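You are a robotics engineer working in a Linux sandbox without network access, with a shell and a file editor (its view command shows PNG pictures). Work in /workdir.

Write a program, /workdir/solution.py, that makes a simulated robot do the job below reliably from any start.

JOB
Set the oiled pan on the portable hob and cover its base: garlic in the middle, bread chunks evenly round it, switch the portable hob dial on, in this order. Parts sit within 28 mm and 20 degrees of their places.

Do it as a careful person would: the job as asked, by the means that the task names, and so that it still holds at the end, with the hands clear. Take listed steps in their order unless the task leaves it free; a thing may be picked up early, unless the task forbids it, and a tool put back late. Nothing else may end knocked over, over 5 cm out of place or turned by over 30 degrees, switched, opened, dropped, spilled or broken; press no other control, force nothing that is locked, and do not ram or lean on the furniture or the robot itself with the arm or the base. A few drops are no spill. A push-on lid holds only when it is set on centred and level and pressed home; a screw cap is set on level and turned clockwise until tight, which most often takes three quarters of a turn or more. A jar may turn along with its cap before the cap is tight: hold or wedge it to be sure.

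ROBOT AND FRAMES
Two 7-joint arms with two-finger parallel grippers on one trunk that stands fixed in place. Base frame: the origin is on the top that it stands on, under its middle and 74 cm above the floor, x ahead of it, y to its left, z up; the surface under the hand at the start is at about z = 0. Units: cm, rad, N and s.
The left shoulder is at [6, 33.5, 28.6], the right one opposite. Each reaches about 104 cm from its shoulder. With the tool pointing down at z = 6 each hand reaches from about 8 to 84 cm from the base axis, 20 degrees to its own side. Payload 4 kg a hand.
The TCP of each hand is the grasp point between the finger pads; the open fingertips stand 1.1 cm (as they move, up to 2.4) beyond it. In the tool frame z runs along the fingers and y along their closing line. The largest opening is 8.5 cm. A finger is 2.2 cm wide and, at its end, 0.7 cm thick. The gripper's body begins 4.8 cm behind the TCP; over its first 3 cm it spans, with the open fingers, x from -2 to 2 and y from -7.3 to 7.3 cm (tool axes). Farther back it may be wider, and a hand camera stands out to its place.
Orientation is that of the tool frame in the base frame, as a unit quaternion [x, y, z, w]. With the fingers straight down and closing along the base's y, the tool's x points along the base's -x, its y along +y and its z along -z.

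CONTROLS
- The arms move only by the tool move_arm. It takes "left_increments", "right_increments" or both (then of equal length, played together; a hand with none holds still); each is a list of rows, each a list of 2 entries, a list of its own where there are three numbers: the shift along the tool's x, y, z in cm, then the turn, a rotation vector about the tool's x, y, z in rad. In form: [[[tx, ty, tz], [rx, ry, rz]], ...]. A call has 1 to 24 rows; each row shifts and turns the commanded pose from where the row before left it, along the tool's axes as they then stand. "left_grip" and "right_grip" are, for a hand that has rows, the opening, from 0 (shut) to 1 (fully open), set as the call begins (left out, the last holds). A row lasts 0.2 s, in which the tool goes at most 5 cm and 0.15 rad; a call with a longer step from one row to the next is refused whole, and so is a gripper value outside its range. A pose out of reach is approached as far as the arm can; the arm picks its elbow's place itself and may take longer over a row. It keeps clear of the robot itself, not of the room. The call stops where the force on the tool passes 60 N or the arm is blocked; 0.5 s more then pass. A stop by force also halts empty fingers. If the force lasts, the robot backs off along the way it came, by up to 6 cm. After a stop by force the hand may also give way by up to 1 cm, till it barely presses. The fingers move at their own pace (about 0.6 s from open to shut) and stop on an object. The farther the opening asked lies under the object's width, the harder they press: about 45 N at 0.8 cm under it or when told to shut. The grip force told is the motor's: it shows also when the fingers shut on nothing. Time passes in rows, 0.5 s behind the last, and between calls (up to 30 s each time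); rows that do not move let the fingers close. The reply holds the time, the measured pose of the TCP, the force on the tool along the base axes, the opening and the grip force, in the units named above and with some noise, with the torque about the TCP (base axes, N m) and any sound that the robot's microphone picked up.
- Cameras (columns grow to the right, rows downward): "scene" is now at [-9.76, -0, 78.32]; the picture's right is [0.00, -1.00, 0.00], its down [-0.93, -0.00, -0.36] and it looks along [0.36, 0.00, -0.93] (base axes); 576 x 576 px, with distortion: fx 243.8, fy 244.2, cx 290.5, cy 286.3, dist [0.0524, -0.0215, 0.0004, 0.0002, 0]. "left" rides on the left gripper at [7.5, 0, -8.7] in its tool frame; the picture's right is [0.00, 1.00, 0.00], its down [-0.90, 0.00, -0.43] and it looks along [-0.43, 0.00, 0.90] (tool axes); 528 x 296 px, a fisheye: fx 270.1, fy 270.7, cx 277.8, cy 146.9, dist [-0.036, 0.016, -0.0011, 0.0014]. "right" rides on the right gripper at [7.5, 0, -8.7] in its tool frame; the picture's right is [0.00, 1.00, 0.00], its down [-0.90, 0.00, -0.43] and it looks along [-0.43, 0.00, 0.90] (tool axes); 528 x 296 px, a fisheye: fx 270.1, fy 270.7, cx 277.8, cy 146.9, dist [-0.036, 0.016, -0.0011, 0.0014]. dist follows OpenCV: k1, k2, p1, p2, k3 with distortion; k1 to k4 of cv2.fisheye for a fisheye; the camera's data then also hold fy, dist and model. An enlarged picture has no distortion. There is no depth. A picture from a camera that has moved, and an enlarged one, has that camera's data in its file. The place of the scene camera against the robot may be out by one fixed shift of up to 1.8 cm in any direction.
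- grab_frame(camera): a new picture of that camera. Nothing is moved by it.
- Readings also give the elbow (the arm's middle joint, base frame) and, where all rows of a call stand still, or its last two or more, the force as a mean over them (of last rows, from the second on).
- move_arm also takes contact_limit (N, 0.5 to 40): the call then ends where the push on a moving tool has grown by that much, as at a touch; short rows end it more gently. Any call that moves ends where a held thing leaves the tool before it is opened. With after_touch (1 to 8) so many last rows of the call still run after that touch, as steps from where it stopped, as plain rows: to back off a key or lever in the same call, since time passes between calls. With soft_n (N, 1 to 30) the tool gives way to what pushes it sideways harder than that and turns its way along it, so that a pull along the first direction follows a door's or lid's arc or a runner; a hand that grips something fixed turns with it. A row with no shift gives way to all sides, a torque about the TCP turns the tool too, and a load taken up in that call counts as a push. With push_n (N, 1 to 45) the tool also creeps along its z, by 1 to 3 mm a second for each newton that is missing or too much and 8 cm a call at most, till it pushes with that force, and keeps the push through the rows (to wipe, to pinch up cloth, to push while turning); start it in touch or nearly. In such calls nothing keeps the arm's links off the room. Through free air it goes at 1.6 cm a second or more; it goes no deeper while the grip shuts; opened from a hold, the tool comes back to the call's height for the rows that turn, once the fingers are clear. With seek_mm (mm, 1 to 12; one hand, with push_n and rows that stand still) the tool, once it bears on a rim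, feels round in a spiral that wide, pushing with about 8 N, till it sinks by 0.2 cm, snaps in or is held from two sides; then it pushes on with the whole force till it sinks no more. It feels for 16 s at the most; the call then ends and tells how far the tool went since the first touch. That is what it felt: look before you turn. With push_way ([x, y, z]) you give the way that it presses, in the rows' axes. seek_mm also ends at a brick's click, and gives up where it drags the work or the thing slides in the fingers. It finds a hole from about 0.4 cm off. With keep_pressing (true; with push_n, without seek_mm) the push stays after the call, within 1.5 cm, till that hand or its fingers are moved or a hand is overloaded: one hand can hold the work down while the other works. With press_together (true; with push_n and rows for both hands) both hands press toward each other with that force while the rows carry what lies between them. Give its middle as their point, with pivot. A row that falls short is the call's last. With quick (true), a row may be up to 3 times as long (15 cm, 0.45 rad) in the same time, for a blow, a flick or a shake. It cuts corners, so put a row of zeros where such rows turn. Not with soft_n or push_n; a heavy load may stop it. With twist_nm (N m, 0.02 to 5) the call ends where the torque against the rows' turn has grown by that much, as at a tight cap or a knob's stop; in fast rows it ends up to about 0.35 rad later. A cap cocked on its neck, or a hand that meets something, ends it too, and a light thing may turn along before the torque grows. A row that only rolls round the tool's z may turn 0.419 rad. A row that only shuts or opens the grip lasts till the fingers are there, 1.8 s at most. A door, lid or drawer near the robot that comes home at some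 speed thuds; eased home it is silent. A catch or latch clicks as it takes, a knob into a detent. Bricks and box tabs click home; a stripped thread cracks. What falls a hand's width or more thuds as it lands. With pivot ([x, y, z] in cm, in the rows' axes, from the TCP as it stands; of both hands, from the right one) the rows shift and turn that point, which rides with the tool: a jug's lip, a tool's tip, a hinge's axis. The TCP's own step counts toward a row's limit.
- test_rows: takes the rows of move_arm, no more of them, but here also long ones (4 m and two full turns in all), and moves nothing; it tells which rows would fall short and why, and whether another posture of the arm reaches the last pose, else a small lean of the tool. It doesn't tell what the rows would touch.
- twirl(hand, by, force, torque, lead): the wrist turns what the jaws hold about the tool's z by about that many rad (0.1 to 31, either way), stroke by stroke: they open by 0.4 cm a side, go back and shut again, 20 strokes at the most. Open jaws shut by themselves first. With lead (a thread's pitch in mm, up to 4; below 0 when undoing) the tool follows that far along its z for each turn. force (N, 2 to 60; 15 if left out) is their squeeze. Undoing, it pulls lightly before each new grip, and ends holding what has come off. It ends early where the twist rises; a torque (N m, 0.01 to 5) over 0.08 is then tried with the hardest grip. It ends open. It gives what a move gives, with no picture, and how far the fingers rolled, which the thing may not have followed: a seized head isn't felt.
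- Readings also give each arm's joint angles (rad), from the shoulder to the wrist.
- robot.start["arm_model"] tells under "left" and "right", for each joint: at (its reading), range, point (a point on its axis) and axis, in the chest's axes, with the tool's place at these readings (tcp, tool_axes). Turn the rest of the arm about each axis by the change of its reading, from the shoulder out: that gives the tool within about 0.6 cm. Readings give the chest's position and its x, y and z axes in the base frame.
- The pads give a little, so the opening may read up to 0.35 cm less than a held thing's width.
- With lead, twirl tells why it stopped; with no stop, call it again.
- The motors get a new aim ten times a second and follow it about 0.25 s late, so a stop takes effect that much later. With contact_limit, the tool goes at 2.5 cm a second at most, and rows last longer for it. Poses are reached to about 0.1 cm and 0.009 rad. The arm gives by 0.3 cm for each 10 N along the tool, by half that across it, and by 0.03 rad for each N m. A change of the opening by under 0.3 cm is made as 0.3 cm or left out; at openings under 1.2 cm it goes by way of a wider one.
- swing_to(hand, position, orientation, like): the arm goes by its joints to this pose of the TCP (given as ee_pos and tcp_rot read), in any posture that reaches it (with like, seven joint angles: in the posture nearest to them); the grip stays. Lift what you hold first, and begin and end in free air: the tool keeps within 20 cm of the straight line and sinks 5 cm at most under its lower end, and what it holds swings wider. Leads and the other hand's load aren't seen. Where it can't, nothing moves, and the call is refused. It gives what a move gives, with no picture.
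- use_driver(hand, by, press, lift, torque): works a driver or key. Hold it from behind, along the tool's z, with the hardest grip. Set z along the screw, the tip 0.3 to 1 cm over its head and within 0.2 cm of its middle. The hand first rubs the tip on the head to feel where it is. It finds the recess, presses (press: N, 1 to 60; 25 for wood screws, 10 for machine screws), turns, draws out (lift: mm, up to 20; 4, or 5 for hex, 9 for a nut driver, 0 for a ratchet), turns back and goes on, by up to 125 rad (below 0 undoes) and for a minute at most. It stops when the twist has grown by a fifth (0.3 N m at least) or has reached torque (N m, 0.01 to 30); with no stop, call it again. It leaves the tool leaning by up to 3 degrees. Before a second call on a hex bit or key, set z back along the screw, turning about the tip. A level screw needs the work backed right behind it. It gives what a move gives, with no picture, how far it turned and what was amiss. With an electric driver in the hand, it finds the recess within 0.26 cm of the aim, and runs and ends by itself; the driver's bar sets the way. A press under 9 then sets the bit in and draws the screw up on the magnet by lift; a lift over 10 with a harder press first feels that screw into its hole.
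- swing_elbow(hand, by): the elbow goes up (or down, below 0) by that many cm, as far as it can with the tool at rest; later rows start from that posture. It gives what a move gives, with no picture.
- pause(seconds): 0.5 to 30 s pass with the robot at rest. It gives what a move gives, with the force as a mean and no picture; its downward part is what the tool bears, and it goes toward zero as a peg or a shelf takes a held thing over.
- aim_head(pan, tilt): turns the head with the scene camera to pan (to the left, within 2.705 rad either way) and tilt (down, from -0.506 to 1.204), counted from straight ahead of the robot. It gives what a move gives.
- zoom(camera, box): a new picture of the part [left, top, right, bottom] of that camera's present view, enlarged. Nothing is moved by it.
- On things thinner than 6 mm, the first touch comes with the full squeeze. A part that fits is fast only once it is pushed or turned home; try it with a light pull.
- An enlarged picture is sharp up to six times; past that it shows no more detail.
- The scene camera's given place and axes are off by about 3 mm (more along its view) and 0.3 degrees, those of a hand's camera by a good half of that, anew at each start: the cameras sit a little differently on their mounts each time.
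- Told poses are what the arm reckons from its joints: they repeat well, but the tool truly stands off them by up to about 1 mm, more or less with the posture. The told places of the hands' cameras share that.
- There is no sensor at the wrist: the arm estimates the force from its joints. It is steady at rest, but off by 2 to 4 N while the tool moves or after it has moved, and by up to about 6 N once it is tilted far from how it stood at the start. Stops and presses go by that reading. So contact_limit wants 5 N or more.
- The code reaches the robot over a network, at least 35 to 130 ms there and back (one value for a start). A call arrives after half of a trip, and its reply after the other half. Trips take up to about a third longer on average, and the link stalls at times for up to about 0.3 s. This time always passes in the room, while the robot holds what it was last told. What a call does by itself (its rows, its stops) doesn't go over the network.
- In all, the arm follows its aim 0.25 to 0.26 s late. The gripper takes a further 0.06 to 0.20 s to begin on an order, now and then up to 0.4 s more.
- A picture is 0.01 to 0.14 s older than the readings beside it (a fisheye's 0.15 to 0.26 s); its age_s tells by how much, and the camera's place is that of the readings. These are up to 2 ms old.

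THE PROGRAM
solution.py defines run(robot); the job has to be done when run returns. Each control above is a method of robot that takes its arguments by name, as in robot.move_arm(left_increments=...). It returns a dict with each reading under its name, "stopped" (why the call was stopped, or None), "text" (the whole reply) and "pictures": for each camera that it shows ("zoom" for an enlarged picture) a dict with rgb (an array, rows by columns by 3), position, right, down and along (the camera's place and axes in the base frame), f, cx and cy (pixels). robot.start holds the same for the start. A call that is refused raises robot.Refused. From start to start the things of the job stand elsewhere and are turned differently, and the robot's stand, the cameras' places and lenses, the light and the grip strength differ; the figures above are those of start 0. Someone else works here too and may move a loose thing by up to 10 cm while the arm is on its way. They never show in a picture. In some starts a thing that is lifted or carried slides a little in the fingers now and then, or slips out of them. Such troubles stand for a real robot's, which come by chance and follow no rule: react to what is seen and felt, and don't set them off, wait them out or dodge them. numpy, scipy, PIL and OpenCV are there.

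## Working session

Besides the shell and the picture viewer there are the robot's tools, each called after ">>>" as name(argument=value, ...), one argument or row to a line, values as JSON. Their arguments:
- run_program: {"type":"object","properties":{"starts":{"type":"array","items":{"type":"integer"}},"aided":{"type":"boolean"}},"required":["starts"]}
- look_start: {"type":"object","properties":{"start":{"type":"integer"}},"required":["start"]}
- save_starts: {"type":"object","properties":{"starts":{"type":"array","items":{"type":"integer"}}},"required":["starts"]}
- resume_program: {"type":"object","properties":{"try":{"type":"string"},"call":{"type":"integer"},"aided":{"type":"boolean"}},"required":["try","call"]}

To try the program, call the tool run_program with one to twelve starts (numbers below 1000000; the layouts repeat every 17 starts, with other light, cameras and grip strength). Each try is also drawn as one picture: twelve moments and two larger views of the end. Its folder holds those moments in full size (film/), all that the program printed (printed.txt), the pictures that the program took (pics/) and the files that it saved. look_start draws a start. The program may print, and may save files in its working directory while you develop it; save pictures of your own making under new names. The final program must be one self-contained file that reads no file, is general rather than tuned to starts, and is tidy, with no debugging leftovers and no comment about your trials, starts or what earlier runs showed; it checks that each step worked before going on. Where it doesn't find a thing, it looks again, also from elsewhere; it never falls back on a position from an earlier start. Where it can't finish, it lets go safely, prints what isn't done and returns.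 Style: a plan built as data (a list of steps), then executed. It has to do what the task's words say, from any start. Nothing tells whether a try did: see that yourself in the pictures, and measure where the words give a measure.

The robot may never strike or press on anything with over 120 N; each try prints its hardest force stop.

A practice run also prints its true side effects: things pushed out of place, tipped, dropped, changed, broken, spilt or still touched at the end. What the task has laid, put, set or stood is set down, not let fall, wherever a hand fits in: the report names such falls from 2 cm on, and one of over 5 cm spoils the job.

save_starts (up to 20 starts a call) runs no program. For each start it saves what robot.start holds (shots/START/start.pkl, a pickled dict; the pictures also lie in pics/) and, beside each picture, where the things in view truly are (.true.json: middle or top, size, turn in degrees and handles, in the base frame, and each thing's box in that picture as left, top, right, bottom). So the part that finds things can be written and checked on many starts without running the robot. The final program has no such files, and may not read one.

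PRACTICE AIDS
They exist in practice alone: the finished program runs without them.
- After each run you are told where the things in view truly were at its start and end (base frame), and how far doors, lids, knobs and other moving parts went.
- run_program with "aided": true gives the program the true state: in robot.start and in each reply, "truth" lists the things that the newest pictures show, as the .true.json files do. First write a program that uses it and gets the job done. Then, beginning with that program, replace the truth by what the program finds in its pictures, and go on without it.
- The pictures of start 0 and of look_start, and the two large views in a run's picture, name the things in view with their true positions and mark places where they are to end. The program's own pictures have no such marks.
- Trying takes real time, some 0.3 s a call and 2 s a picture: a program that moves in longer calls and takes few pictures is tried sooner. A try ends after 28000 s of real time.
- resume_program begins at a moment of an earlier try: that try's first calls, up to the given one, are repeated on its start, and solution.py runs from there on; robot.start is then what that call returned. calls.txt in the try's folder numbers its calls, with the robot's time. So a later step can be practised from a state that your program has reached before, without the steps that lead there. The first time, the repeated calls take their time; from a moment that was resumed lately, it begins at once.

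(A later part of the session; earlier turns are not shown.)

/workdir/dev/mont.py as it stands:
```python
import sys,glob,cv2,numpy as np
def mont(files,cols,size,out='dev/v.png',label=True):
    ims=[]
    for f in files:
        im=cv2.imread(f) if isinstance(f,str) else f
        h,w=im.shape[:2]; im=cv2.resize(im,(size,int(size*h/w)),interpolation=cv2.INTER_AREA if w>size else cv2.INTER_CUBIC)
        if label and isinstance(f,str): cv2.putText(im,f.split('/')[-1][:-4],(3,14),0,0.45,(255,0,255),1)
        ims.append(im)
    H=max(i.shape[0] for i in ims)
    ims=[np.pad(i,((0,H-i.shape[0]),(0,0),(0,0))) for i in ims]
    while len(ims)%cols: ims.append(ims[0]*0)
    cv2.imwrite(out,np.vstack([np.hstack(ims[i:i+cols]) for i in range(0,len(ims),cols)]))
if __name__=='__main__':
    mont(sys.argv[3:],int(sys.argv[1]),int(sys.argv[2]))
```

```bash
cd /workdir; cat dev/p1_geom.py dev/p2_arm.py
```

```text
# ------------------------------------------------------------------ poses and pictures

UP = np.array([0.0, 0.0, 1.0])


class Trouble(Exception):
    """A move or a look did not give what it should."""


def pose(place=(0, 0, 0), rotation=np.eye(3)):
    """One pose, or one for each of many places, as 4 x 4 matrices."""
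    result = np.tile(np.eye(4), (*np.shape(place)[:-1], 1, 1))
    result[..., :3, :3], result[..., :3, 3] = rotation, place
    return result


def spin(axis, angle):
    """The poses that turn about the x (0), y (1) or z (2) axis."""
    a, b = (axis + 1) % 3, (axis + 2) % 3
    result = np.tile(np.eye(4), (*np.shape(angle), 1, 1))
    result[..., a, a] = result[..., b, b] = np.cos(angle)
    result[..., b, a], result[..., a, b] = np.sin(angle), -np.sin(angle)
    return result


def upright(place, yaw):
    return pose(place) @ spin(2, yaw)


def downward(place, yaw, pitch=0.0):
    """A tool pose with the fingers down, the camera on the side of yaw, and the fingers pitched towards it."""
    return upright(place, yaw) @ spin(0, np.pi) @ spin(1, pitch)


def raised(frame, height):
    return pose(np.multiply.outer(height, UP)) @ frame


def backed(tool, distance):
    return tool @ pose(np.multiply.outer(distance, -UP))


def carry(frames, points):
    """Points given in one or many frames, in the axes that those frames stand in."""
    return points @ np.swapaxes(frames[..., :3, :3], -1, -2) + frames[..., None, :3, 3]


def heading(angle):
    return np.stack([np.cos(angle), np.sin(angle), 0 * angle], -1)


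def yaw_of(frame):
    return np.arctan2(frame[1, 0], frame[0, 0])


def tilt_of(frames):
    return np.arccos(np.clip(frames[..., 2, 2], -1, 1))


def wrapped(angle):
    return (angle + np.pi) % (2 * np.pi) - np.pi


def lattice(xs, ys):
    """A grid of points on the plane z = 0."""
    return np.dstack([*np.meshgrid(xs, ys), np.zeros((len(ys), len(xs)))])


def turns(count):
    return np.arange(count) * 2 * np.pi / count


def length(vectors):
    return np.linalg.norm(vectors, axis=-1)


def apart(a, b):
    """Distance and angle between two poses."""
    cosine = (np.trace(a[:3, :3].T @ b[:3, :3]) - 1) / 2
    return length(a[:3, 3] - b[:3, 3]), np.arccos(np.clip(cosine, -1, 1))


def between(a, b, share):
    turn = Rotation.from_matrix(a[:3, :3].T @ b[:3, :3]).as_rotvec()
    return pose(a[:3, 3] + share * (b[:3, 3] - a[:3, 3]), a[:3, :3] @ Rotation.from_rotvec(share * turn).as_matrix())


class Picture:
    """A hand camera's picture, with the geometry that links its pixels to the base frame."""

    def __init__(self, data):
        self.rgb = data.get("rgb")
        self.eye = np.array(data["position"], float)
        self.axes = np.array([data["right"], data["down"], data["along"]], float)
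        self.focal = np.array([data["f"], data.get("fy", data["f"])])
        self.middle = np.array([data["cx"], data["cy"]])
        self.bend = data["dist"] if data.get("model") == "fisheye" else None

    def pixels(self, points):
        local = (points - self.eye) @ self.axes.T
        if self.bend is None:
            return self.middle + self.focal * local[..., :2] / local[..., 2:]
        radius = length(local[..., :2]) + 1e-9
        angle = np.arctan2(radius, local[..., 2])
        bent = angle * np.polyval([*self.bend[::-1], 1], angle ** 2)
        return self.middle + self.focal * local[..., :2] * (bent / radius)[..., None]

    def ground(self, pixels, level):
        """Where pixels of an enlarged picture lie on a level plane."""
        rays = (pixels - self.middle) / self.focal @ self.axes[:2] + self.axes[2]
        return self.eye + rays * (level - self.eye[2]) / np.minimum(rays[..., 2:], -1e-3)

    def shows(self, points, border=0.0):
        at = self.pixels(points)
        ahead = (points - self.eye) @ self.axes[2] > 0.6 * length(points - self.eye)
        return ahead & (at >= border).all(-1) & (at <= np.array(self.rgb.shape[1::-1]) - 1 - border).all(-1)

    def around(self, point, radius, pixel):
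        """The part of an enlarged picture round a point, reduced to pixels of that size where it is finer."""
        scale = self.focal[0] / length(point - self.eye)
        low, high = (np.clip(self.pixels(point) + side * radius * scale, 0, self.rgb.shape[1::-1]).astype(int) for side in (-1, 1))
        size = np.rint((high - low) * min(1, 1 / (pixel * scale))).astype(int)
        part, factor = copy(self), size / (high - low)
        part.rgb = cv2.resize(self.rgb[low[1]:high[1], low[0]:high[0]], size.tolist(), interpolation=cv2.INTER_AREA)
        part.focal, part.middle = self.focal * factor, (self.middle - low + 0.5) * factor - 0.5
        return part

    def sample(self, image, points):
        """The image, which has this picture's size, where a grid of points falls in it."""
        at = self.pixels(points).astype(np.float32)
        return cv2.remap(image, at[..., 0], at[..., 1], cv2.INTER_LINEAR)


# ------------------------------------------------------------------ solids, as functions that tell how far off points are

def beyond(excess):
    return length(np.maximum(excess, 0)) + np.minimum(excess.max(-1), 0)


def block(frame, low, high):
    back, middle, half = inv(frame), np.add(low, high) / 2, np.subtract(high, low) / 2
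    return lambda points: beyond(np.abs(carry(back, points) - middle) - half)


def column(foot, radius, top):
    return lambda points: beyond(np.stack([length(points[..., :2] - foot[:2]) - radius, points[..., 2] - top], -1))


def off_segment(points, a, b):
    along = np.subtract(b, a)
    share = np.clip((points - a) @ along / (along @ along), 0, 1)
    return length(points - a - share[..., None] * along)


def clearance(solids, balls):
    """The least gap between the solids and balls (x, y, z, radius), over the balls' last axis."""
    return np.min([(solid(balls[..., :3]) - balls[..., 3]).min(-1) for solid in solids], axis=0)


def carry_balls(frames, balls):
    centres = carry(frames, balls[..., :3])
    return np.concatenate([centres, np.broadcast_to(balls[..., 3:], centres[..., :1].shape)], -1)


# ------------------------------------------------------------------ the arms

FULL_OPENING = 8.5
PAD_HALF_WIDTH, PAD_THICKNESS, PAD_LENGTH = 1.1, 0.75, 3.75
JOINT_RESERVES = np.array([0.3, 0.3, 0.05, 0.9, 0.1, 0.2])
OPEN_SPACE = np.array([48, 0, 0])
STILL = [[0, 0, 0], [0, 0, 0]]

# The hand as balls (x, y, z, radius): a finger, counted from its pad's face and tip, and the rest in the tool frame.
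PAD = np.array([(x, y, -up, 0) for x in (-PAD_HALF_WIDTH, 0, PAD_HALF_WIDTH) for y in (0, PAD_THICKNESS)
                for up in np.linspace(0, 0.75 * PAD_LENGTH, 4)])
FINGER = np.vstack([PAD, [(0, 2.0, -6.0, 1.5)], [(side * (0.73 + 0.62 * share), 1.4 + 1.95 * share, -0.65 - 4.2 * share, 0)
                                                 for side in (-1, 0, 1) for share in np.linspace(0, 1, 7)]])
PALM = np.array([(x, side * y, z, radius) for side in (-1, 1)
                 for x, y, z, radius in [(0, 5.3, -5.5, 1.6), (0, 5.7, -7.6, 1.6), (0, 2.0, -6.8, 2.1), (5.0, 2.5, -16, 3.3)]]
                + [(0, 0, -6.8, 2.1), (-4.3, 0, -10.5, 2.7), (8.2, 0, -10, 2.7), (0, 0, -12, 4.2), (0, 0, -16, 4.2),
                   (0, 0, -21, 4.8), (0, 0, -26, 4.8), (0, 0, -31, 5.5)])


def fingertip(opening):
    """How far the fingertips stand beyond the TCP; they swing on links."""
    return np.sqrt(5.75 ** 2 - (opening / 2 - 0.57) ** 2) - 3.3


def hand_balls(opening, gap=0.0):
    """The hand in the tool frame for one or many openings, each finger moved out by a further gap."""
    opening = np.asarray(opening, float)
    finger = FINGER + np.stack([0 * opening, opening / 2 + gap, fingertip(opening), 0 * opening], -1)[..., None, :]
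    return np.concatenate([finger, finger * [1, -1, 1, 1], np.broadcast_to(PALM, (*opening.shape, *PALM.shape))], -2)


def eased(count):
    """Shares of a way, for rows that start and end gently."""
    pace = np.minimum(1, np.minimum(np.arange(count) + 1, count - np.arange(count)) / 2.5)
    return np.cumsum(pace) / pace.sum()


def line(start, goal, step=2.5, turn_step=0.12):
    far, turn = apart(start, goal)
    return [between(start, goal, share) for share in eased(int(max(far / step, turn / turn_step)) + 2)]


class Arm:
    """One arm: its reach with the elbow upright, its moves, its fingers and its camera."""

    def __init__(self, robot, side):
        self.robot, self.side, self.reply = robot, side, robot.start
        model = robot.start["arm_model"][side]
        shoulder, elbow, wrist = (np.array(model["point"][i]) for i in (1, 3, 5))
        self.foot = np.add(robot.start["chest position"], model["point"][0])
        self.shoulder = np.array([*self.foot[:2], robot.start["chest position"][2] + shoulder[2]])
        self.upper, self.fore, self.hand = length(elbow - shoulder), length(wrist - elbow), length(model["tcp"] - wrist)
        self.sense = np.sign(model["axis"][0][2])
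        self.limits = np.array(model["range"])[[0, 1, 3, 4, 5, 6], 1]
        self.lens = Picture(robot.start["pictures"][side])
        self.mount = inv(self.pose) @ pose(self.lens.eye, self.lens.axes.T)
        self.lens_shift = np.zeros(3)

    def reading(self, name):
        return np.array(self.reply[f"{self.side}_{name}"], float)

    @property
    def pose(self):
        return pose(self.reading("ee_pos"), Rotation.from_quat(self.reading("tcp_rot")).as_matrix())

    @property
    def opening(self):
        return float(self.reading("width"))

    @property
    def squeeze(self):
        return float(self.reading("grasp_force"))

    def solid(self):
        joints = [self.pose[:3, 3], backed(self.pose, self.hand)[:3, 3], self.reading("elbow"), self.shoulder]
        return lambda points: np.min([off_segment(points, a, b) - radius
                                      for a, b, radius in zip(joints, joints[1:], (10, 6, 6))], axis=0)

    def angles(self, tools):
        """The six angles that give tool poses with the elbow upright."""
        x, y, z = np.moveaxis(backed(tools, self.hand)[..., :3, 3] - self.shoulder, -1, 0)
        bend = np.arccos(np.clip((x * x + y * y + z * z - self.upper ** 2 - self.fore ** 2) / (2 * self.upper * self.fore), -1, 1))
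        lean = np.arctan2(np.hypot(x, y), z) - np.arctan2(self.fore * np.sin(bend), self.upper + self.fore * np.cos(bend))
        swing = np.arctan2(y, x)
        rest = spin(1, -lean - bend) @ spin(2, -swing) @ tools
        return np.stack([swing, lean, bend, np.arctan2(rest[..., 1, 2], rest[..., 0, 2]), tilt_of(rest),
                         np.arctan2(-rest[..., 2, 1], rest[..., 2, 0])], -1)

    def tool_at(self, angles):
        swing, lean, bend, twist, nod, roll = np.moveaxis(angles, -1, 0)
        wrist = pose(self.shoulder) @ spin(2, swing) @ spin(1, lean) @ pose(self.upper * UP) @ spin(1, bend) @ pose(self.fore * UP)
        return wrist @ spin(2, twist) @ spin(1, nod) @ spin(2, roll + np.pi) @ pose(self.hand * UP)

    def reaches(self, paths, reserve=1.0):
        """Whether the arm can pass through each path, a row of poses that lie close together."""
        angles = self.angles(np.asarray(paths))
        return ((np.abs(angles) < self.limits - reserve * JOINT_RESERVES).all((-1, -2))
                & (angles[..., [2, 4]] > 0.3 * reserve).all((-1, -2)) & (np.abs(np.diff(angles, axis=-2)) < 2).all((-1, -2)))

    def arc(self, start, goal, bulge=0.0, step=3.5):
        """Poses from start to goal with all joints turning evenly, so that none runs into its stop; it may bulge into open space."""
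        first, last = self.angles(start), self.angles(goal)
        inward = (OPEN_SPACE - (start + goal)[:3, 3] / 2) * [1, 1, 0]

        def at(shares):
            return pose(np.outer(bulge * np.sin(np.pi * shares), inward / length(inward))) @ self.tool_at(first + np.outer(shares, last - first))

        rough = at(np.linspace(0, 1, 11))
        far, turn = 10 * np.max([apart(a, b) for a, b in zip(rough, rough[1:])], axis=0)
        return [*at(eased(int(max(far / step, turn / 0.135)) + 3)[:-1]), goal]

    def route(self, goal, solids, balls, margin=2.5):
        """A path to a pose that strays no more than it must to keep the balls clear; only near its ends may it be tight."""
        start = self.pose
        ends = np.array([start, goal])
        gaps = clearance(solids, carry_balls(ends, balls))
        heights = 0, 3, 7, 12, 20, 28
        for up, down, bulge in sorted(product(heights, heights, (0, 4, 9, 15)), key=sum) if gaps[1] > 0 else ():
            first, last = raised(start, up), raised(goal, down)
            path = np.array((line(start, first) if up else []) + self.arc(first, last, bulge) + (line(last, goal) if down else []))
            aways = length(path[:, None, :3, 3] - ends[:, :3, 3])
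            if (self.reaches(path, 0.4) and
                    (clearance(solids, carry_balls(path, balls)) >= np.minimum(margin, (gaps - 0.3 + 0.2 * aways).min(1))).all()):
                return list(path)
        raise Trouble(f"the {self.side} arm has no free way")

    def order(self, rows, **options):
        self.reply = self.robot.move_arm(**{f"{self.side}_increments": rows}, **options)

    def follow(self, path, slack=0.6, **options):
        """Move through the poses and come to rest on the last. A stop counts as arriving if it is within the slack."""
        steps = [inv(a) @ b for a, b in zip([self.pose] + path, path)]
        rows = [[step[:3, 3].tolist(), Rotation.from_matrix(step[:3, :3]).as_rotvec().tolist()] for step in steps] + [STILL]
        for first in range(0, len(rows), 24):
            self.order(rows[first:first + 24], **options)
            if self.reply["stopped"]:
                break
        far, turn = apart(self.pose, path[-1])
        if max(far, 7 * turn) > slack:
            raise Trouble(f"the {self.side} arm ended {far:.1f} cm and {turn:.2f} rad short ({self.reply['stopped']})")

    def slide(self, goal, step=2.5, **options):
        self.follow(line(self.pose, goal, step), **options)

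    def swing(self, goal):
        """Go to a pose in free air by the joints, ending with the elbow upright."""
        swing, lean, bend, twist, nod, roll = self.angles(goal)
        like = [self.sense * swing, lean, 0, bend, -self.sense * twist, nod, -self.sense * roll]
        self.reply = self.robot.swing_to(hand=self.side, position=goal[:3, 3].tolist(), like=[float(q) for q in like],
                                         orientation=Rotation.from_matrix(goal[:3, :3]).as_quat().tolist())

    def lift_elbow(self):
        """Bring the elbow upright again where it has drifted aside."""
        if abs(self.reading("joint angles")[2]) > 0.5:
            self.reply = self.robot.swing_elbow(hand=self.side, by=30)

    def grip(self, opening):
        """Set the fingers and wait until they have come to rest."""
        for rows in (3, 2, 2, 2, 2, 2):
            before = self.opening
            self.order([STILL] * rows, **{f"{self.side}_grip": float(np.clip(opening / FULL_OPENING, 0, 1))})
            if abs(self.opening - opening) < 0.08 or (rows < 3 and abs(self.opening - before) < 0.04 and not self.reply["stopped"]):
                break

    def taken(self, data):
        picture = Picture(data)
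        picture.eye += self.pose[:3, :3] @ self.lens_shift
        return picture

    def look(self):
        return self.taken(self.robot.grab_frame(camera=self.side)["pictures"][self.side])

    def zoom(self, box):
        return self.taken(self.robot.zoom(camera=self.side, box=[int(round(edge)) for edge in box])["pictures"]["zoom"])

    def pixel_of(self, point):
        """Where a point given in the tool frame shows in this hand's camera."""
        return self.lens.pixels((inv(self.mount) @ [*point, 1])[:3] @ self.lens.axes + self.lens.eye)

    def look_wide(self):
        """The part of the view that lies above the open fingers."""
        picture = self.look()
        picture.rgb = picture.rgb[:int(self.pixel_of([PAD_HALF_WIDTH, 0, fingertip(FULL_OPENING)])[1]) - 8]
        return picture

    def look_sharp(self):
        """The middle of the wide view, enlarged."""
        middle, bottom = self.pixel_of([PAD_HALF_WIDTH, 0, fingertip(FULL_OPENING)])
        return self.zoom([middle - 0.47 * self.lens.focal[0], 0, middle + 0.47 * self.lens.focal[0], bottom - 8])

    def look_closely(self, point, radius):
        """An enlarged picture of what lies within a radius of a point."""
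        local = (inv(self.pose) @ [*point, 1])[:3]
        half, size = self.lens.focal[0] * radius / length(local - self.mount[:3, 3]), np.array(self.lens.rgb.shape[1::-1])
        middle = np.clip(self.pixel_of(local), half, size - half)
        return self.zoom([*np.maximum(middle - half, 0), *np.minimum(middle + half, size)])

    def aimed_at(self, point, distance, yaw=0.0, pitch=0.25):
        """The tool pose whose camera has the point at a distance, in the part of its view above the fingers."""
        tool = downward((0, 0, 0), yaw, pitch)
        camera = tool @ self.mount @ spin(0, 0.2) @ pose(distance * UP)
        return pose(point - camera[:3, 3]) @ tool
```

```bash
cd /workdir; cat dev/p4_fit.py dev/p5_scene.py dev/log.py dev/lib2.py dev/ed.py
```

```text
# ------------------------------------------------------------------ fitting shapes to pictures

def blurred(image, width):
    return cv2.GaussianBlur(image, (0, 0), width)


def tones(rgb, white=0.0):
    """Redness, yellowness and brightness on a log scale, counted from those of the table."""
    red, green, blue = np.moveaxis(np.log(rgb.astype(np.float32) + 8), -1, 0)
    return np.stack([red - green, green - blue, green], -1) - np.float32(white)


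def slopes(image):
    return cv2.Sobel(image, -1, 1, 0) / 8, cv2.Sobel(image, -1, 0, 1) / 8


def traits(rgb, white):
    """For each pixel its tones, near and wide, and how rough the picture is in its smoothest direction."""
    tone = tones(rgb, white)
    across, down = slopes(np.sqrt(rgb[..., 1].astype(np.float32)))
    rough = []
    for width in (1.0, 2.5):
        a, b, c = (blurred(product, width) for product in (across * across, down * down, across * down))
        rough.append(np.log((a + b) / 2 - np.hypot((a - b) / 2, c) + 1e-3) / 8 + 0.5)
    return np.dstack([blurred(tone, 0.6), blurred(tone, 2.5), *rough])


def bread_shares(rgb, white):
    """For each pixel the chances that it shows background, crumb, crust or the cut underside of a chunk."""
    hidden = np.maximum(traits(rgb, white) @ BREAD_NET[:, :8].T + BREAD_NET[:, 8], 0)
    odds = np.exp(np.clip(hidden @ BREAD_NET[:, 9:], -30, 30))
    odds = np.dstack([np.ones_like(odds[..., 0]), odds])
    return odds / odds.sum(-1, keepdims=True)


def outline(pixels):
    """The convex outlines of many sets of pixels."""
    ways = heading(np.arange(32) * np.pi / 16)[:, :2]
    return np.take_along_axis(pixels, np.argmax(ways @ np.swapaxes(pixels, 1, 2), axis=2)[..., None], axis=1)


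def along_edges(image, polygons):
    """The image's mean on each edge of many polygons, and the edges."""
    edges = np.roll(polygons, -1, 1) - polygons
    at = (polygons[:, :, None] + edges[:, :, None] * [[1 / 6], [1 / 2], [5 / 6]]).astype(np.float32)
    values = cv2.remap(image, at.reshape(len(at), -1, 2), None, cv2.INTER_LINEAR, borderMode=cv2.BORDER_REPLICATE)
    return values.reshape(*at.shape[:3], *image.shape[2:]).mean(2), edges


def row_sums(image):
    """Running sums along the rows, by which an image is summed over a polygon from its edges alone."""
    image = image.astype(np.float32)
    image[[0, -1]] = image[:, [0, -1]] = 0
    return np.cumsum(image, axis=1) - image / 2


def enclosed(sums, polygons):
    """An image's sum within each polygon, and the polygon's area; both are negative for one seen from behind."""
    values, edges = along_edges(sums, polygons)
    return (values * edges[..., 1]).sum(1), ((polygons[..., 0] + edges[..., 0] / 2) * edges[..., 1]).sum(1)


def peaks(image, spacing, least, count):
    """The pixels (column, row) of an image's highest summits."""
    tops = (image > least) & (image == cv2.dilate(image, np.ones((2 * int(spacing) + 1,) * 2)))
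    return np.argwhere(tops)[np.argsort(-image[tops])[:count], ::-1]


def jittered(frames, steps):
    """Each frame shifted and turned about its own origin by each of its steps."""
    turns = Rotation.from_rotvec(steps[..., 3:].reshape(-1, 3)).as_matrix().reshape(*steps.shape[:2], 3, 3)
    result = np.repeat(frames[:, None], steps.shape[1], axis=1)
    result[..., :3, :3] = turns @ result[..., :3, :3]
    result[..., :3, 3] += steps[..., :3]
    return result


def polished(score, frames, spread, rounds=14):
    """The frames moved uphill on a score by a narrowing random search, with their scores."""
    random = np.random.default_rng(0)
    for narrow in 0.82 ** np.arange(rounds):
        steps = random.normal(size=(len(frames), 48, 6)) * narrow * np.array(spread)
        ranks = np.argsort(-score(jittered(frames, steps).reshape(-1, 4, 4)).reshape(len(frames), -1))
        frames = jittered(frames, np.take_along_axis(steps, ranks[:, :6, None], 1).mean(1, keepdims=True))[:, 0]
    return frames, score(frames)


def edge_field(rgb):
    """For each pixel the doubled direction of the edge through it; faint and stark edges count nearly alike."""
    across, down = slopes(blurred(np.sqrt(rgb.astype(np.float32)), 0.8))
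    energy = (across ** 2 + down ** 2).sum(-1)
    field = np.dstack([(down ** 2 - across ** 2).sum(-1), -2 * (across * down).sum(-1)])
    return blurred(field / (0.4 * energy + 0.8 * blurred(energy, 3) + 0.01)[..., None], 1.5) * 1.4


def unlike_garlic(rgb, white):
    """How much each pixel is too colourful, too dark or too rough to be garlic."""
    red, yellow, bright, *_, rough, _ = np.moveaxis(traits(rgb, white), -1, 0)
    return np.clip(np.max([abs(red) / 0.1 - 1.5, abs(yellow) / 0.15 - 2, -2 * bright - 3.4, 6 * rough], axis=0), 0, 1)


def edge_support(field, polygons):
    """The share of each polygon's rim that runs along edges."""
    values, edges = along_edges(field, polygons)
    x, y, size = edges[..., 0], edges[..., 1], length(edges) + 1e-9
    return ((values[..., 0] * (x * x - y * y) + values[..., 1] * 2 * x * y) / size).sum(1) / size.sum(1)


# ------------------------------------------------------------------ finding the hob, the pan, the board and the leaflet

def match(pictures, feature, pattern, size, middle, reach, step, yaws=(0.0,)):
    """The level pose near a point at which a feature is most where a pattern is +1 and least where it is -1."""
    ticks, span = (step * np.arange(-count, count + 1) for count in (round(size / step), round(reach / step) + round(size / step)))
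    grid = middle + lattice(span, span)
    seen = [picture.shows(grid) for picture in pictures]
    layers = [feature(picture.sample(picture.rgb, grid)) * mask for picture, mask in zip(pictures, seen)]
    field = (np.sum(layers, axis=0) / np.maximum(np.sum(seen, axis=0), 1)).astype(np.float32)
    best = None, -np.inf
    for yaw in yaws:
        signs = pattern(*np.moveaxis(carry(spin(2, -yaw), lattice(ticks, ticks)), -1, 0)[:2])
        kernel = (signs > 0) / (signs > 0).sum() - (signs < 0) / (signs < 0).sum()
        _, score, _, (across, down) = cv2.minMaxLoc(cv2.matchTemplate(field, kernel.astype(np.float32), cv2.TM_CCORR))
        if score > best[1]:
            best = upright(grid[down + len(ticks) // 2, across + len(ticks) // 2], yaw), score
    return best


def rim_of(value, inner, edge, outer):
    return 1.0 * ((inner <= value) & (value < edge)) - ((edge <= value) & (value < outer))


def ramp(value, low, high):
    return np.clip((value - np.float32(low)) / (high - low), 0, 1)


def table_tone(pictures):
    """The tones of the bare table, which is the brightest large thing in view."""
    grid = lattice(np.arange(12, 48, 0.5), np.arange(-45, 45, 0.5))
    tone = np.vstack([tones(picture.sample(picture.rgb, grid))[picture.shows(grid)] for picture in pictures])
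    return np.median(tone[tone[:, 2] > np.percentile(tone[:, 2], 70)], axis=0)


def find_hob(pictures):
    """The frame in the middle of the hob's white ring, turned so that the dial is where it belongs."""
    def thin_line(rgb):
        return ramp(cv2.morphologyEx(tones(rgb)[..., 2], cv2.MORPH_TOPHAT, np.ones((5, 5))), 0.1, 0.6)

    ring, clear = match(pictures, thin_line, lambda x, y: rim_of(abs(np.hypot(x, y) - RING_RADIUS), 0, 0.25, 0.8),
                        10, np.array([35, 0, HOB_TOP]), 35, 0.2)
    hob, bright = match(pictures, lambda rgb: ramp(rgb[..., 1], 50, 110),
                        lambda x, y: rim_of(np.hypot(x - DIAL[0], y - DIAL[1]), 0, DIAL_RADIUS, 2.6),
                        19, ring[:3, 3] + DIAL[2] * UP, 0, 0.2, turns(240))
    return raised(hob, -DIAL[2]) if clear > 0.2 and bright > 0.3 else None


def find_dial(picture, near):
    """The frame on the dial's top, with x along its red pointer."""
    top, bright = match([picture], lambda rgb: ramp(rgb[..., 1], 45, 80),
                        lambda x, y: rim_of(np.hypot(x, y), 0.7 * DIAL_RADIUS, DIAL_RADIUS, 1.25 * DIAL_RADIUS),
                        2.2, near, 1.5, 0.03)
    dial, red = match([picture], lambda rgb: ramp(tones(rgb)[..., 0], 0.15, 0.5),
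                      lambda x, y: rim_of(abs(y), 0, 0.12, 0.5) * (abs(x - 0.9) < 0.4), 1.5, top[:3, 3], 0, 0.03, turns(180))
    return dial if bright > 0.3 and red > 0.15 else None


def find_oil(pictures, white, near, reach):
    """The middle of the oil in a pan that stands near a point, and how well it is seen."""
    def olive(rgb):
        tone = tones(rgb, white)
        return ramp(tone[..., 1] - 1.5 * abs(tone[..., 0]), 0.1, 0.25)

    return match(pictures, olive, lambda x, y: rim_of(np.hypot(x, y), OIL_RADIUS - 1.2, OIL_RADIUS, OIL_RADIUS + 1.2),
                 10, near + PAN_FLOOR * UP, reach, max(0.08, reach / 150))


def find_pan(pictures, white, near, reach):
    """The frame under the middle of the pan's base, with x along its handle."""
    oil, oily = find_oil(pictures, white, near, reach)
    pan, dark = match(pictures, lambda rgb: 1 - ramp(rgb[..., 1], 45, 80),
                      lambda x, y: rim_of(abs(y), 0, 1.0, 2.4) * (abs(x - 19) < 4),
                      24, oil[:3, 3] + (HANDLE[:, 2].mean() - PAN_FLOOR) * UP, 0, 0.25, turns(180))
    return raised(pan, near[2] - pan[2, 3]) if oily > 0.3 and dark > 0.25 else None


def find_board(pictures, white):
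    """The frame on the middle of the board's top."""
    def search(near, reach, step, yaws):
        return match(pictures, lambda rgb: ramp(tones(rgb, white)[..., 0], 0.1, 0.3),
                     lambda x, y: rim_of(np.maximum(abs(x), abs(y)), BOARD_HALF - 2, BOARD_HALF, BOARD_HALF + 2),
                     20, near, reach, step, yaws)

    board, _ = search(np.array([35, -15, BOARD_TOP]), 40, 0.5, turns(72)[:18])
    board, brown = search(board[:3, 3], 1.2, 0.15, yaw_of(board) + np.linspace(-0.06, 0.06, 13))
    return board if brown > 0.35 else None


def find_leaflet(pictures):
    """The frame at the middle of the leaflet's foot, z up its face: the sloping plane on which the pictures agree."""
    face = np.roll(lattice(np.arange(-70, 50, 0.25), np.arange(0.5, 9, 0.25)), 1, axis=-1)
    window = np.ones(int(8 * LEAFLET_HALF))
    best = None, 0.0
    for ahead in np.arange(38, 68, 0.4):
        for yaw in np.linspace(-0.12, 0.12, 9):
            frame = upright((ahead, -25, 0), yaw) @ spin(1, LEAFLET_LEAN) @ pose((0, 25, 0))
            points = carry(frame, face)
            layers = [tones(picture.sample(picture.rgb, points))[..., 2] for picture in pictures]
            layers = np.array([np.tanh(6 * (layer - blurred(layer, 2.5))) * picture.shows(points, 3)
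                               for layer, picture in zip(layers, pictures)])
            agree = np.convolve((layers.sum(0) ** 2 - (layers ** 2).sum(0)).mean(0), window / len(window), "same")
            if agree.max() > best[1]:
                best = frame @ pose((0, face[0, agree.argmax(), 1], 0)), agree.max()
    return best[0] if best[1] > 0.2 else None


# ---- development logging
import pickle as _pk, time as _tm, traceback as _tb
_run=run; _N=[0]; _S={}
import builtins as _bi
def _say(*a): _bi.print(f"[{_S.get('t',0):.0f}]",*a,file=open('log.txt','a'))
def print(*a):
    _say('!!',*a)
    if a[0]!='oil': _bi.print(str(a[0])[:90])
def _f(F): return f"{F[:3,3].round(2).tolist()} y{np.degrees(yaw_of(F)):.0f} t{np.degrees(tilt_of(F)):.0f}"
def _true(name,P):
    T=[t for t in _S.get('truth',[]) if t['name']==name]
    if not T: return ''
    t=min(T,key=lambda t:length(P-t['centre'])); return f" TRUE {t['centre']} y{t.get('yaw')} t{t.get('tilt')}"
class _Spy:
    def __init__(s,r): s.r=r; s.start=r.start; s.Refused=r.Refused
    def __getattr__(s,n):
        def call(**k):
            o=getattr(s.r,n)(**k); _S['t']=o.get('time',_S.get('t',0)); _S['n']=_S.get('n',0)+1
            if o.get('truth'): _S['truth']=o['truth']
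            if o.get('stopped'): _say('STOP',n,o['stopped'])
            if n in('zoom','grab_frame'):
                _N[0]+=1; p=dict(list(o['pictures'].values())[0]); c=_S.get('cook'); a=getattr(c,k['camera'])
                p['rgb']=cv2.imencode('.png',p['rgb'])[1] if _S.get('keep',1) else None
                p.update(truth=o.get('truth'),who=[f.name for f in _tb.extract_stack()][-6:-1],tool=a.pose,opening=a.opening,shift=a.lens_shift.copy(),white=c.white.get(a),t=_S['t'],
                         held=c.load and (c.load.part.kind.name,c.load.grip),hob=c.room.hob,pan=c.room.pan)
                _pk.dump(p,open(f'p{_N[0]:03d}.pkl','wb'))
            if n in('swing_to',) and 0: _say(n,np.round(o[k['hand']+'_joint angles'],2).tolist())
            return o
        return call
def _wrap(cls,name,after):
    f=getattr(cls,name)
    def g(self,*a,**k):
        t=_tm.process_time(); r=f(self,*a,**k); m=after(self,r,*a); d=_tm.process_time()-t
        if m: _say(name,m,f'({d:.0f}s)' if d>4 else '')
        return r
    setattr(cls,name,g)
_q0=quality
def quality(s,f): _S['q']=q=_q0(s,f); return q
_i0=Cook.__init__
def _init(s,r): _i0(s,r); _S['cook']=s
Cook.__init__=_init
_wrap(Cook,'examine',lambda c,r,p:f"{_f(p.frame)} q{_S['q']:.2f}"+_true(p.kind.name,p.frame[:3,3]))
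_wrap(Cook,'glance',lambda c,r,p:f"{r} {_f(p.frame)} q{_S['q']:.2f} p{_N[0]}"+_true(p.kind.name,p.frame[:3,3]))
_wrap(Cook,'pick',lambda c,r,m:f"cost {m.cost:.1f} w{m.width:.2f} gap {m.gap} slant {np.degrees(np.pi-tilt_of(c.right.pose)):.0f} {' '.join(x for x in _S['g'][-3:] if float(x.split('>')[0])<m.width)} goal {_f(m.goal)} call {_S['n']}")
_l0=Cook.look_in_hand
def _lih(c):
    try: _l0(c)
    finally:
        F=c.right.pose@inv(c.load.grip)
        _say('in hand',f"F{c.right.squeeze} p{_N[0]}",_f(F)+_true(c.load.part.kind.name,F[:3,3]))
Cook.look_in_hand=_lih
_wrap(Cook,'measure_pan',lambda c,r,*a:r and _f(c.room.pan)+_true('oiled pan',c.room.pan[:3,3]) or 'NONE')
_wrap(Cook,'look_at_dial',lambda c,r,*a:_f(r)+f" shift {c.right.lens_shift.round(2)}"+_true('portable hob dial',r[:3,3]))
_wrap(Cook,'lower_pan',lambda c,r,*a:_f(c.room.pan))
_s0=Cook.survey
def _sv(c):
    t=_tm.process_time(); _s0(c); r=c.room
    _say('survey',f'({_tm.process_time()-t:.0f}s) shift',c.right.lens_shift.round(2),'hob',_f(r.hob),'board',r.board is not None and _f(r.board),'leaflet',r.leaflet is not None and _f(r.leaflet),f"call {_S['n']}")
    print('   ',' | '.join(p.kind.name[0]+str(p.frame[:3,3].round(1).tolist())+f"y{np.degrees(yaw_of(p.frame)):.0f}"+(f" t{np.degrees(tilt_of(p.frame)):.0f}" if tilt_of(p.frame)>.05 else '') for p in r.parts))
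Cook.survey=_sv
PLAN=[(s[0],getattr(Cook,s[1].__name__) if s[1].__name__ in('survey',) else s[1],*s[2:]) for s in PLAN]
_wrap(Arm,'grip',lambda a,r,o:_S.setdefault('g',[]).append(f'{o:.2f}>{a.opening}/{a.squeeze}') or 0)
def run(robot):
    t=_tm.time()
    try: _run(_Spy(robot))
    finally: _say('END real',round(_tm.time()-t),'cpu',round(_tm.process_time()),'pics',_N[0],'calls',_S['n'])
import pickle,glob,sys,os
src=''.join(open(f'/workdir/dev/{n}.py').read() for n in 'head p0_sizes p3_shapes p1_geom p2_arm p4_fit p5_scene p6_parts p7_room p8_job'.split())
exec(src)
sys.path.insert(0,'/workdir/dev')
from mont import mont
def show(ims,cols,size,out='/workdir/dev/v.png'):
    mont([np.ascontiguousarray(i[...,::-1]) if i.ndim==3 else np.dstack([i]*3) for i in ims],cols,size,out)
def lp(f):
    d=pickle.load(open(f,'rb'))
    if d['rgb'].ndim<3: d['rgb']=cv2.imdecode(d['rgb'],1)
    p=Picture(d); p.d=d
    if 'shift' in d: p.eye=p.eye+d['tool'][:3,:3]@d['shift']
    return p
def P(run,n): return lp(glob.glob(f'/workdir/runs/{run}*')[0]+f'/p{n:03d}.pkl')
def fr(F): return f"{F[:3,3].round(2).tolist()} y{np.degrees(yaw_of(F)):.0f} t{np.degrees(tilt_of(F)):.0f}"
def sub(f,old,new):
    f='/workdir/dev/'+f+'.py'; s=open(f).read(); assert s.count(old)==1,(f,old,s.count(old)); open(f,'w').write(s.replace(old,new))
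def cut(f,a,b,new):
    f='/workdir/dev/'+f+'.py'; s=open(f).read(); i=s.index(a); j=s.index(b,i) if b else len(s); open(f,'w').write(s[:i]+new+s[j:])
```

```bash
cd /workdir; ls runs | tail -12; cut -c1-230 runs/018_start15/log.txt | head -120
```

```text
017_start0
017_start10
017_start15
017_start2
017_start3
017_start8
018_start0
018_start10
018_start12
018_start15
018_start3
018_start8
[33] look_at_dial [23.89, 1.72, 7.3] y44 t0 shift [0. 0. 0.] TRUE [23.8, 1.9, 6.3] yNone tNone 
[42] look_at_dial [23.53, 1.96, 7.3] y44 t0 shift [0. 0. 0.] TRUE [23.8, 1.9, 6.3] yNone tNone 
[59] survey (17s) shift [-0.21 -0.02 -0.05] hob [39.4, 8.4, 5.2] y0 t0 board [35.0, -20.15, 1.6] y0 t0 leaflet [51.33, -20.5, 0.0] y-2 t27 call 31
[59] !!     g[28.8, -37.1, 1.0]y-83 | b[47.2, -6.6, 1.2]y7 t82 | b[42.7, -20.1, 3.2]y94 | b[35.2, -12.6, 3.1]y-5 | b[42.5, -31.7, 3.1]y176 | b[18.5, -17.9, 1.4]y73 | b[25.9, -27.2, 3.1]y-61 | b[34.9, -27.8, 3.1]y-4 | b[18.2, -26.1
[90] measure_pan [29.11, 40.09, 0.0] y-28 t0 TRUE [34.5, 37.1, 3.3] y63.0 t0 
[98] !! oil 0.65 [-0.16 -0.08]
[101] !! oil 0.51 [-0.08 -0.24]
[122] lower_pan [39.37, 8.37, 5.2] y120 t0 
[141] measure_pan [39.72, 8.0, 5.2] y120 t0 TRUE [36.4, 13.6, 8.5] y-150.0 t0 
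[154] examine [28.71, -37.03, 0.93] y-82 t0 q0.95 TRUE [28.8, -36.9, 0.9] y-81.0 t0 
[160] glance True [28.74, -37.02, 0.93] y-82 t0 q1.11 p23 TRUE [28.8, -36.9, 0.9] y-81.0 t0 
[168] pick cost 2.7 w2.26 gap 0.7 slant 15 1.92>2.18/11.7 goal [39.72, 8.0, 6.55] y-90 t0 call 76 
[176] in hand F11.7 p24 [39.74, 7.94, 11.51] y-90 t0 TRUE [39.8, 8.2, 11.5] y-90.0 t0
[183] glance True [39.67, 7.94, 6.55] y-90 t0 q1.31 p25 TRUE [39.8, 8.1, 6.6] y-90.0 t0 
[197] examine [25.74, -27.2, 3.17] y-64 t0 q0.93 TRUE [25.8, -27.2, 3.1] y-63.0 t0 
[206] glance True [25.71, -27.28, 3.17] y-61 t0 q0.91 p28 TRUE [25.8, -27.2, 3.1] y-63.0 t0 
[214] pick cost 1.8 w4.23 gap 0.7 slant 15 3.81>3.82/0.6 3.50>3.43/5.8 goal [45.27, 8.0, 7.2] y-0 t0 call 96 
[221] in hand F5.0 p29 [45.1, 8.03, 12.02] y0 t0 TRUE [45.1, 8.0, 11.9] y-4.0 t0
[229] glance True [45.13, 7.86, 7.2] y-2 t0 q0.95 p30 TRUE [45.2, 8.0, 7.2] y-5.0 t0 
[243] examine [18.33, -17.9, 1.57] y72 t0 q0.92 TRUE [18.5, -17.8, 1.5] y72.0 t0 
[250] glance True [18.34, -17.93, 1.57] y70 t0 q0.93 p33 TRUE [18.5, -17.8, 1.5] y72.0 t0 
[257] pick cost 2.2 w3.67 gap 0.7 slant 15 3.25>3.2/2.9 goal [39.72, 13.55, 7.2] y90 t0 call 116 
[263] in hand F3.0 p34 [39.69, 13.58, 12.1] y90 t0 TRUE [39.9, 13.7, 12.0] y91.0 t0
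[270] glance True [39.8, 13.38, 7.2] y91 t0 q0.92 p35 TRUE [39.9, 13.6, 7.2] y91.0 t0 
[280] examine [35.14, -12.57, 3.14] y-4 t0 q0.91 TRUE [35.3, -12.5, 3.1] y-6.0 t0 
[288] glance True [35.15, -12.53, 3.14] y-6 t0 q0.89 p38 TRUE [35.3, -12.5, 3.1] y-6.0 t0 
[294] STOP move_arm stopped in row 3 (right hand): the held thing left the tool; the commanded pose is now the measured one
[296] STOP move_arm stopped in row 3 (right hand): the held thing left the tool; the commanded pose is now the measured one
[299] pick cost 1.6 w4.23 gap 0.7 slant 0 3.81>3.82/1.2 3.50>3.55/0.9 3.19>3.16/3.3 goal [34.67, 8.0, 7.2] y180 t0 call 137 
[307] in hand F3.4 p39 [34.56, 7.98, 12.16] y180 t0 TRUE [34.7, 8.0, 12.1] y176.0 t1
[314] glance True [34.67, 7.82, 7.2] y174 t0 q0.87 p40 TRUE [34.7, 8.0, 7.2] y176.0 t0 
[325] examine [42.62, -20.03, 3.15] y91 t0 q0.94 TRUE [42.8, -19.9, 3.1] y91.0 t0 
[341] glance True [42.61, -20.03, 3.15] y92 t0 q0.90 p43 TRUE [42.8, -19.9, 3.1] y91.0 t0 
[348] pick cost 1.6 w4.23 gap 0.7 slant 0 3.81>3.74/2.6 goal [39.72, 2.95, 7.2] y-90 t0 call 159 
[357] in hand F1.7 p44 [39.72, 2.88, 12.31] y-90 t0 TRUE [39.6, 2.8, 12.2] y-91.0 t0
[365] glance True [39.46, 2.68, 7.2] y-95 t0 q0.93 p45 TRUE [39.6, 2.9, 7.2] y-92.0 t0 
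[374] examine [34.84, -27.74, 3.16] y-6 t0 q0.93 TRUE [34.9, -27.7, 3.1] y-4.0 t0 
[383] glance True [34.8, -27.74, 3.16] y-3 t0 q0.91 p48 TRUE [34.9, -27.7, 3.1] y-4.0 t0 
[390] STOP move_arm stopped in row 3 (right hand): the held thing left the tool; the commanded pose is now the measured one
[392] STOP move_arm stopped in row 3 (right hand): the held thing left the tool; the commanded pose is now the measured one
[394] pick cost 2.3 w3.67 gap 0.7 slant 0 3.25>3.31/1.5 2.94>3.0/1.0 2.63>2.69/1.3 goal [44.17, 12.45, 7.2] y45 t0 call 182 
[399] in hand F1.6 p49 [44.08, 12.42, 12.1] y45 t0 TRUE [44.2, 12.3, 12.0] y46.0 t1
[406] glance True [43.91, 12.31, 7.2] y49 t0 q0.67 p50 TRUE [44.3, 12.3, 7.2] y47.0 t1 
[415] examine [42.4, -31.6, 3.12] y177 t0 q0.92 TRUE [42.5, -31.5, 3.1] y-178.0 t0 
[422] glance True [42.4, -31.59, 3.12] y-180 t0 q0.94 p53 TRUE [42.5, -31.5, 3.1] y-178.0 t0 
[429] pick cost 2.3 w3.67 gap 0.7 slant 0 3.25>3.2/2.8 goal [35.27, 12.45, 7.2] y135 t0 call 200 
[435] in hand F2.8 p54 [35.17, 12.36, 12.04] y135 t0 TRUE [35.5, 12.4, 12.0] y140.0 t0
[443] glance True [35.47, 12.33, 7.2] y135 t0 q0.98 p55 TRUE [35.6, 12.5, 7.2] y139.0 t0 
[460] examine [18.13, -26.14, 1.52] y142 t0 q0.92 TRUE [18.2, -26.0, 1.5] y141.0 t0 
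[472] glance True [18.13, -26.26, 1.52] y143 t0 q0.93 p58 TRUE [18.2, -26.0, 1.5] y141.0 t0 
[479] pick cost 3.2 w4.37 gap 0.7 slant 30 3.97>3.98/0.1 3.95>4.02/1.9 goal [39.5, -19.5, 3.1] y-164 t0 call 220 
[482] in hand F1.4 p59 [39.48, -19.57, 8.09] y-165 t0 TRUE [39.4, -19.5, 8.1] y-166.0 t0
[498] examine [39.39, -19.56, 3.13] y-164 t0 q0.90 TRUE [39.5, -19.5, 3.1] y-166.0 t0 
[511] glance True [39.36, -19.59, 3.13] y-167 t0 q0.98 p62 TRUE [39.5, -19.5, 3.1] y-166.0 t0 
[519] !! lay a bread chunk in place 7: the fingers found no bread chunk
[531] measure_pan [39.72, 8.0, 5.2] y120 t0 TRUE [36.4, 13.6, 8.5] y-150.0 t0 
[551] survey (5s) shift [-0.21 -0.02 -0.05] hob [39.4, 8.4, 5.2] y0 t0 board [35.0, -20.0, 1.6] y0 t0 leaflet [51.33, -20.5, 0.0] y-2 t27 call 265
[551] !!     g[39.7, 7.9, 6.6]y-90 | b[45.1, 7.9, 7.2]y-2 | b[39.8, 13.4, 7.2]y91 | b[35.5, 12.3, 7.2]y135 | b[32.4, -18.0, 3.2]y-171 | b[39.5, 2.7, 7.2]y-95 | b[34.7, 7.8, 7.2]y174 | b[43.9, 12.3, 7.2]y49 | b[47.2, -6.6, 1.2]y7 t
[565] examine [32.25, -17.95, 3.14] y-171 t0 q0.91 TRUE [32.3, -17.8, 3.1] y-170.0 t0 
[575] glance True [32.18, -18.0, 3.14] y-173 t0 q0.97 p79 TRUE [32.3, -17.8, 3.1] y-170.0 t0 
[580] STOP move_arm stopped in row 3 (right hand): the held thing left the tool; the commanded pose is now the measured one
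[582] STOP move_arm stopped in row 3 (right hand): the held thing left the tool; the commanded pose is now the measured one
[583] STOP move_arm stopped in row 2 (right hand): the held thing left the tool; the commanded pose is now the measured one
[586] pick cost 2.8 w3.67 gap 0.7 slant 0 3.25>3.28/0.0 2.94>3.0/0.2 2.63>2.57/6.8 goal [35.09, 3.72, 7.2] y-135 t0 call 279 
[591] in hand F6.3 p80 [35.0, 3.66, 12.18] y-135 t0 TRUE [35.0, 3.8, 12.0] y-131.0 t1
[600] glance True [35.28, 3.69, 7.2] y-135 t0 q0.88 p81 TRUE [35.1, 4.0, 7.2] y-131.0 t0 
[621] examine [47.13, -6.45, 2.17] y23 t82 q0.88 TRUE [47.4, -6.3, 2.0] y29.0 t78 
[641] glance True [47.1, -6.55, 2.17] y25 t82 q0.85 p86 TRUE [47.4, -6.3, 2.0] y29.0 t78 
[650] STOP move_arm stopped in row 3 (right hand): the held thing left the tool; the commanded pose is now the measured one
[651] STOP move_arm stopped in row 3 (right hand): the held thing left the tool; the commanded pose is now the measured one
[653] pick cost 9.3 w4.84 gap 0.7 slant 7 3.80>3.82/0.0 3.49>3.51/0.7 3.18>3.2/1.7 goal [39.5, -19.5, 3.86] y-78 t48 call 311 
[662] in hand F1.4 p87 [39.5, -19.53, 8.87] y-78 t48 TRUE [39.5, -19.6, 8.6] y-76.0 t51
[676] examine [39.15, -18.56, 3.03] y-106 t0 q0.81 TRUE [39.3, -18.5, 3.1] y-112.0 t1 
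[687] glance True [39.34, -18.42, 3.03] y-111 t0 q0.81 p90 TRUE [39.3, -18.5, 3.1] y-112.0 t1 
[696] pick cost 2.4 w3.67 gap 0.7 slant 0 3.25>3.31/0.4 2.94>2.89/5.4 goal [44.17, 3.55, 7.2] y-45 t0 call 332 
[699] in hand F4.9 p91 [44.1, 3.54, 12.23] y-45 t0 TRUE [44.0, 3.5, 12.3] y-48.0 t1
[708] glance True [44.08, 3.72, 7.2] y-49 t0 q0.94 p92 TRUE [44.1, 3.6, 7.2] y-49.0 t1 
[715] measure_pan [39.72, 8.0, 5.2] y120 t0 TRUE [36.4, 13.6, 8.5] y-150.0 t0 
[735] survey (2s) shift [-0.21 -0.02 -0.05] hob [39.4, 8.4, 5.2] y0 t0 board [35.0, -20.0, 1.6] y0 t0 leaflet [51.33, -20.5, 0.0] y-2 t27 call 364
[735] !!     g[39.7, 7.9, 6.6]y-90 | b[45.1, 7.9, 7.2]y-2 | b[39.8, 13.4, 7.2]y91 | b[35.5, 12.3, 7.2]y135 | b[44.1, 3.7, 7.2]y-49 | b[39.5, 2.7, 7.2]y-95 | b[35.3, 3.7, 7.2]y-135 | b[34.7, 7.8, 7.2]y174 | b[43.9, 12.3, 7.2]y49
[740] look_at_dial [23.68, 1.84, 7.3] y42 t0 shift [-0.21 -0.02 -0.05] TRUE [23.8, 1.9, 6.3] yNone tNone 
[770] look_at_dial [23.71, 1.75, 7.3] y-44 t0 shift [-0.21 -0.02 -0.05] TRUE [23.8, 1.9, 6.3] yNone tNone 
[778] !! Done: the pan is on the hob with its base covered, and the hob is on.
[778] END real 794 cpu 113 pics 108 calls 383
```

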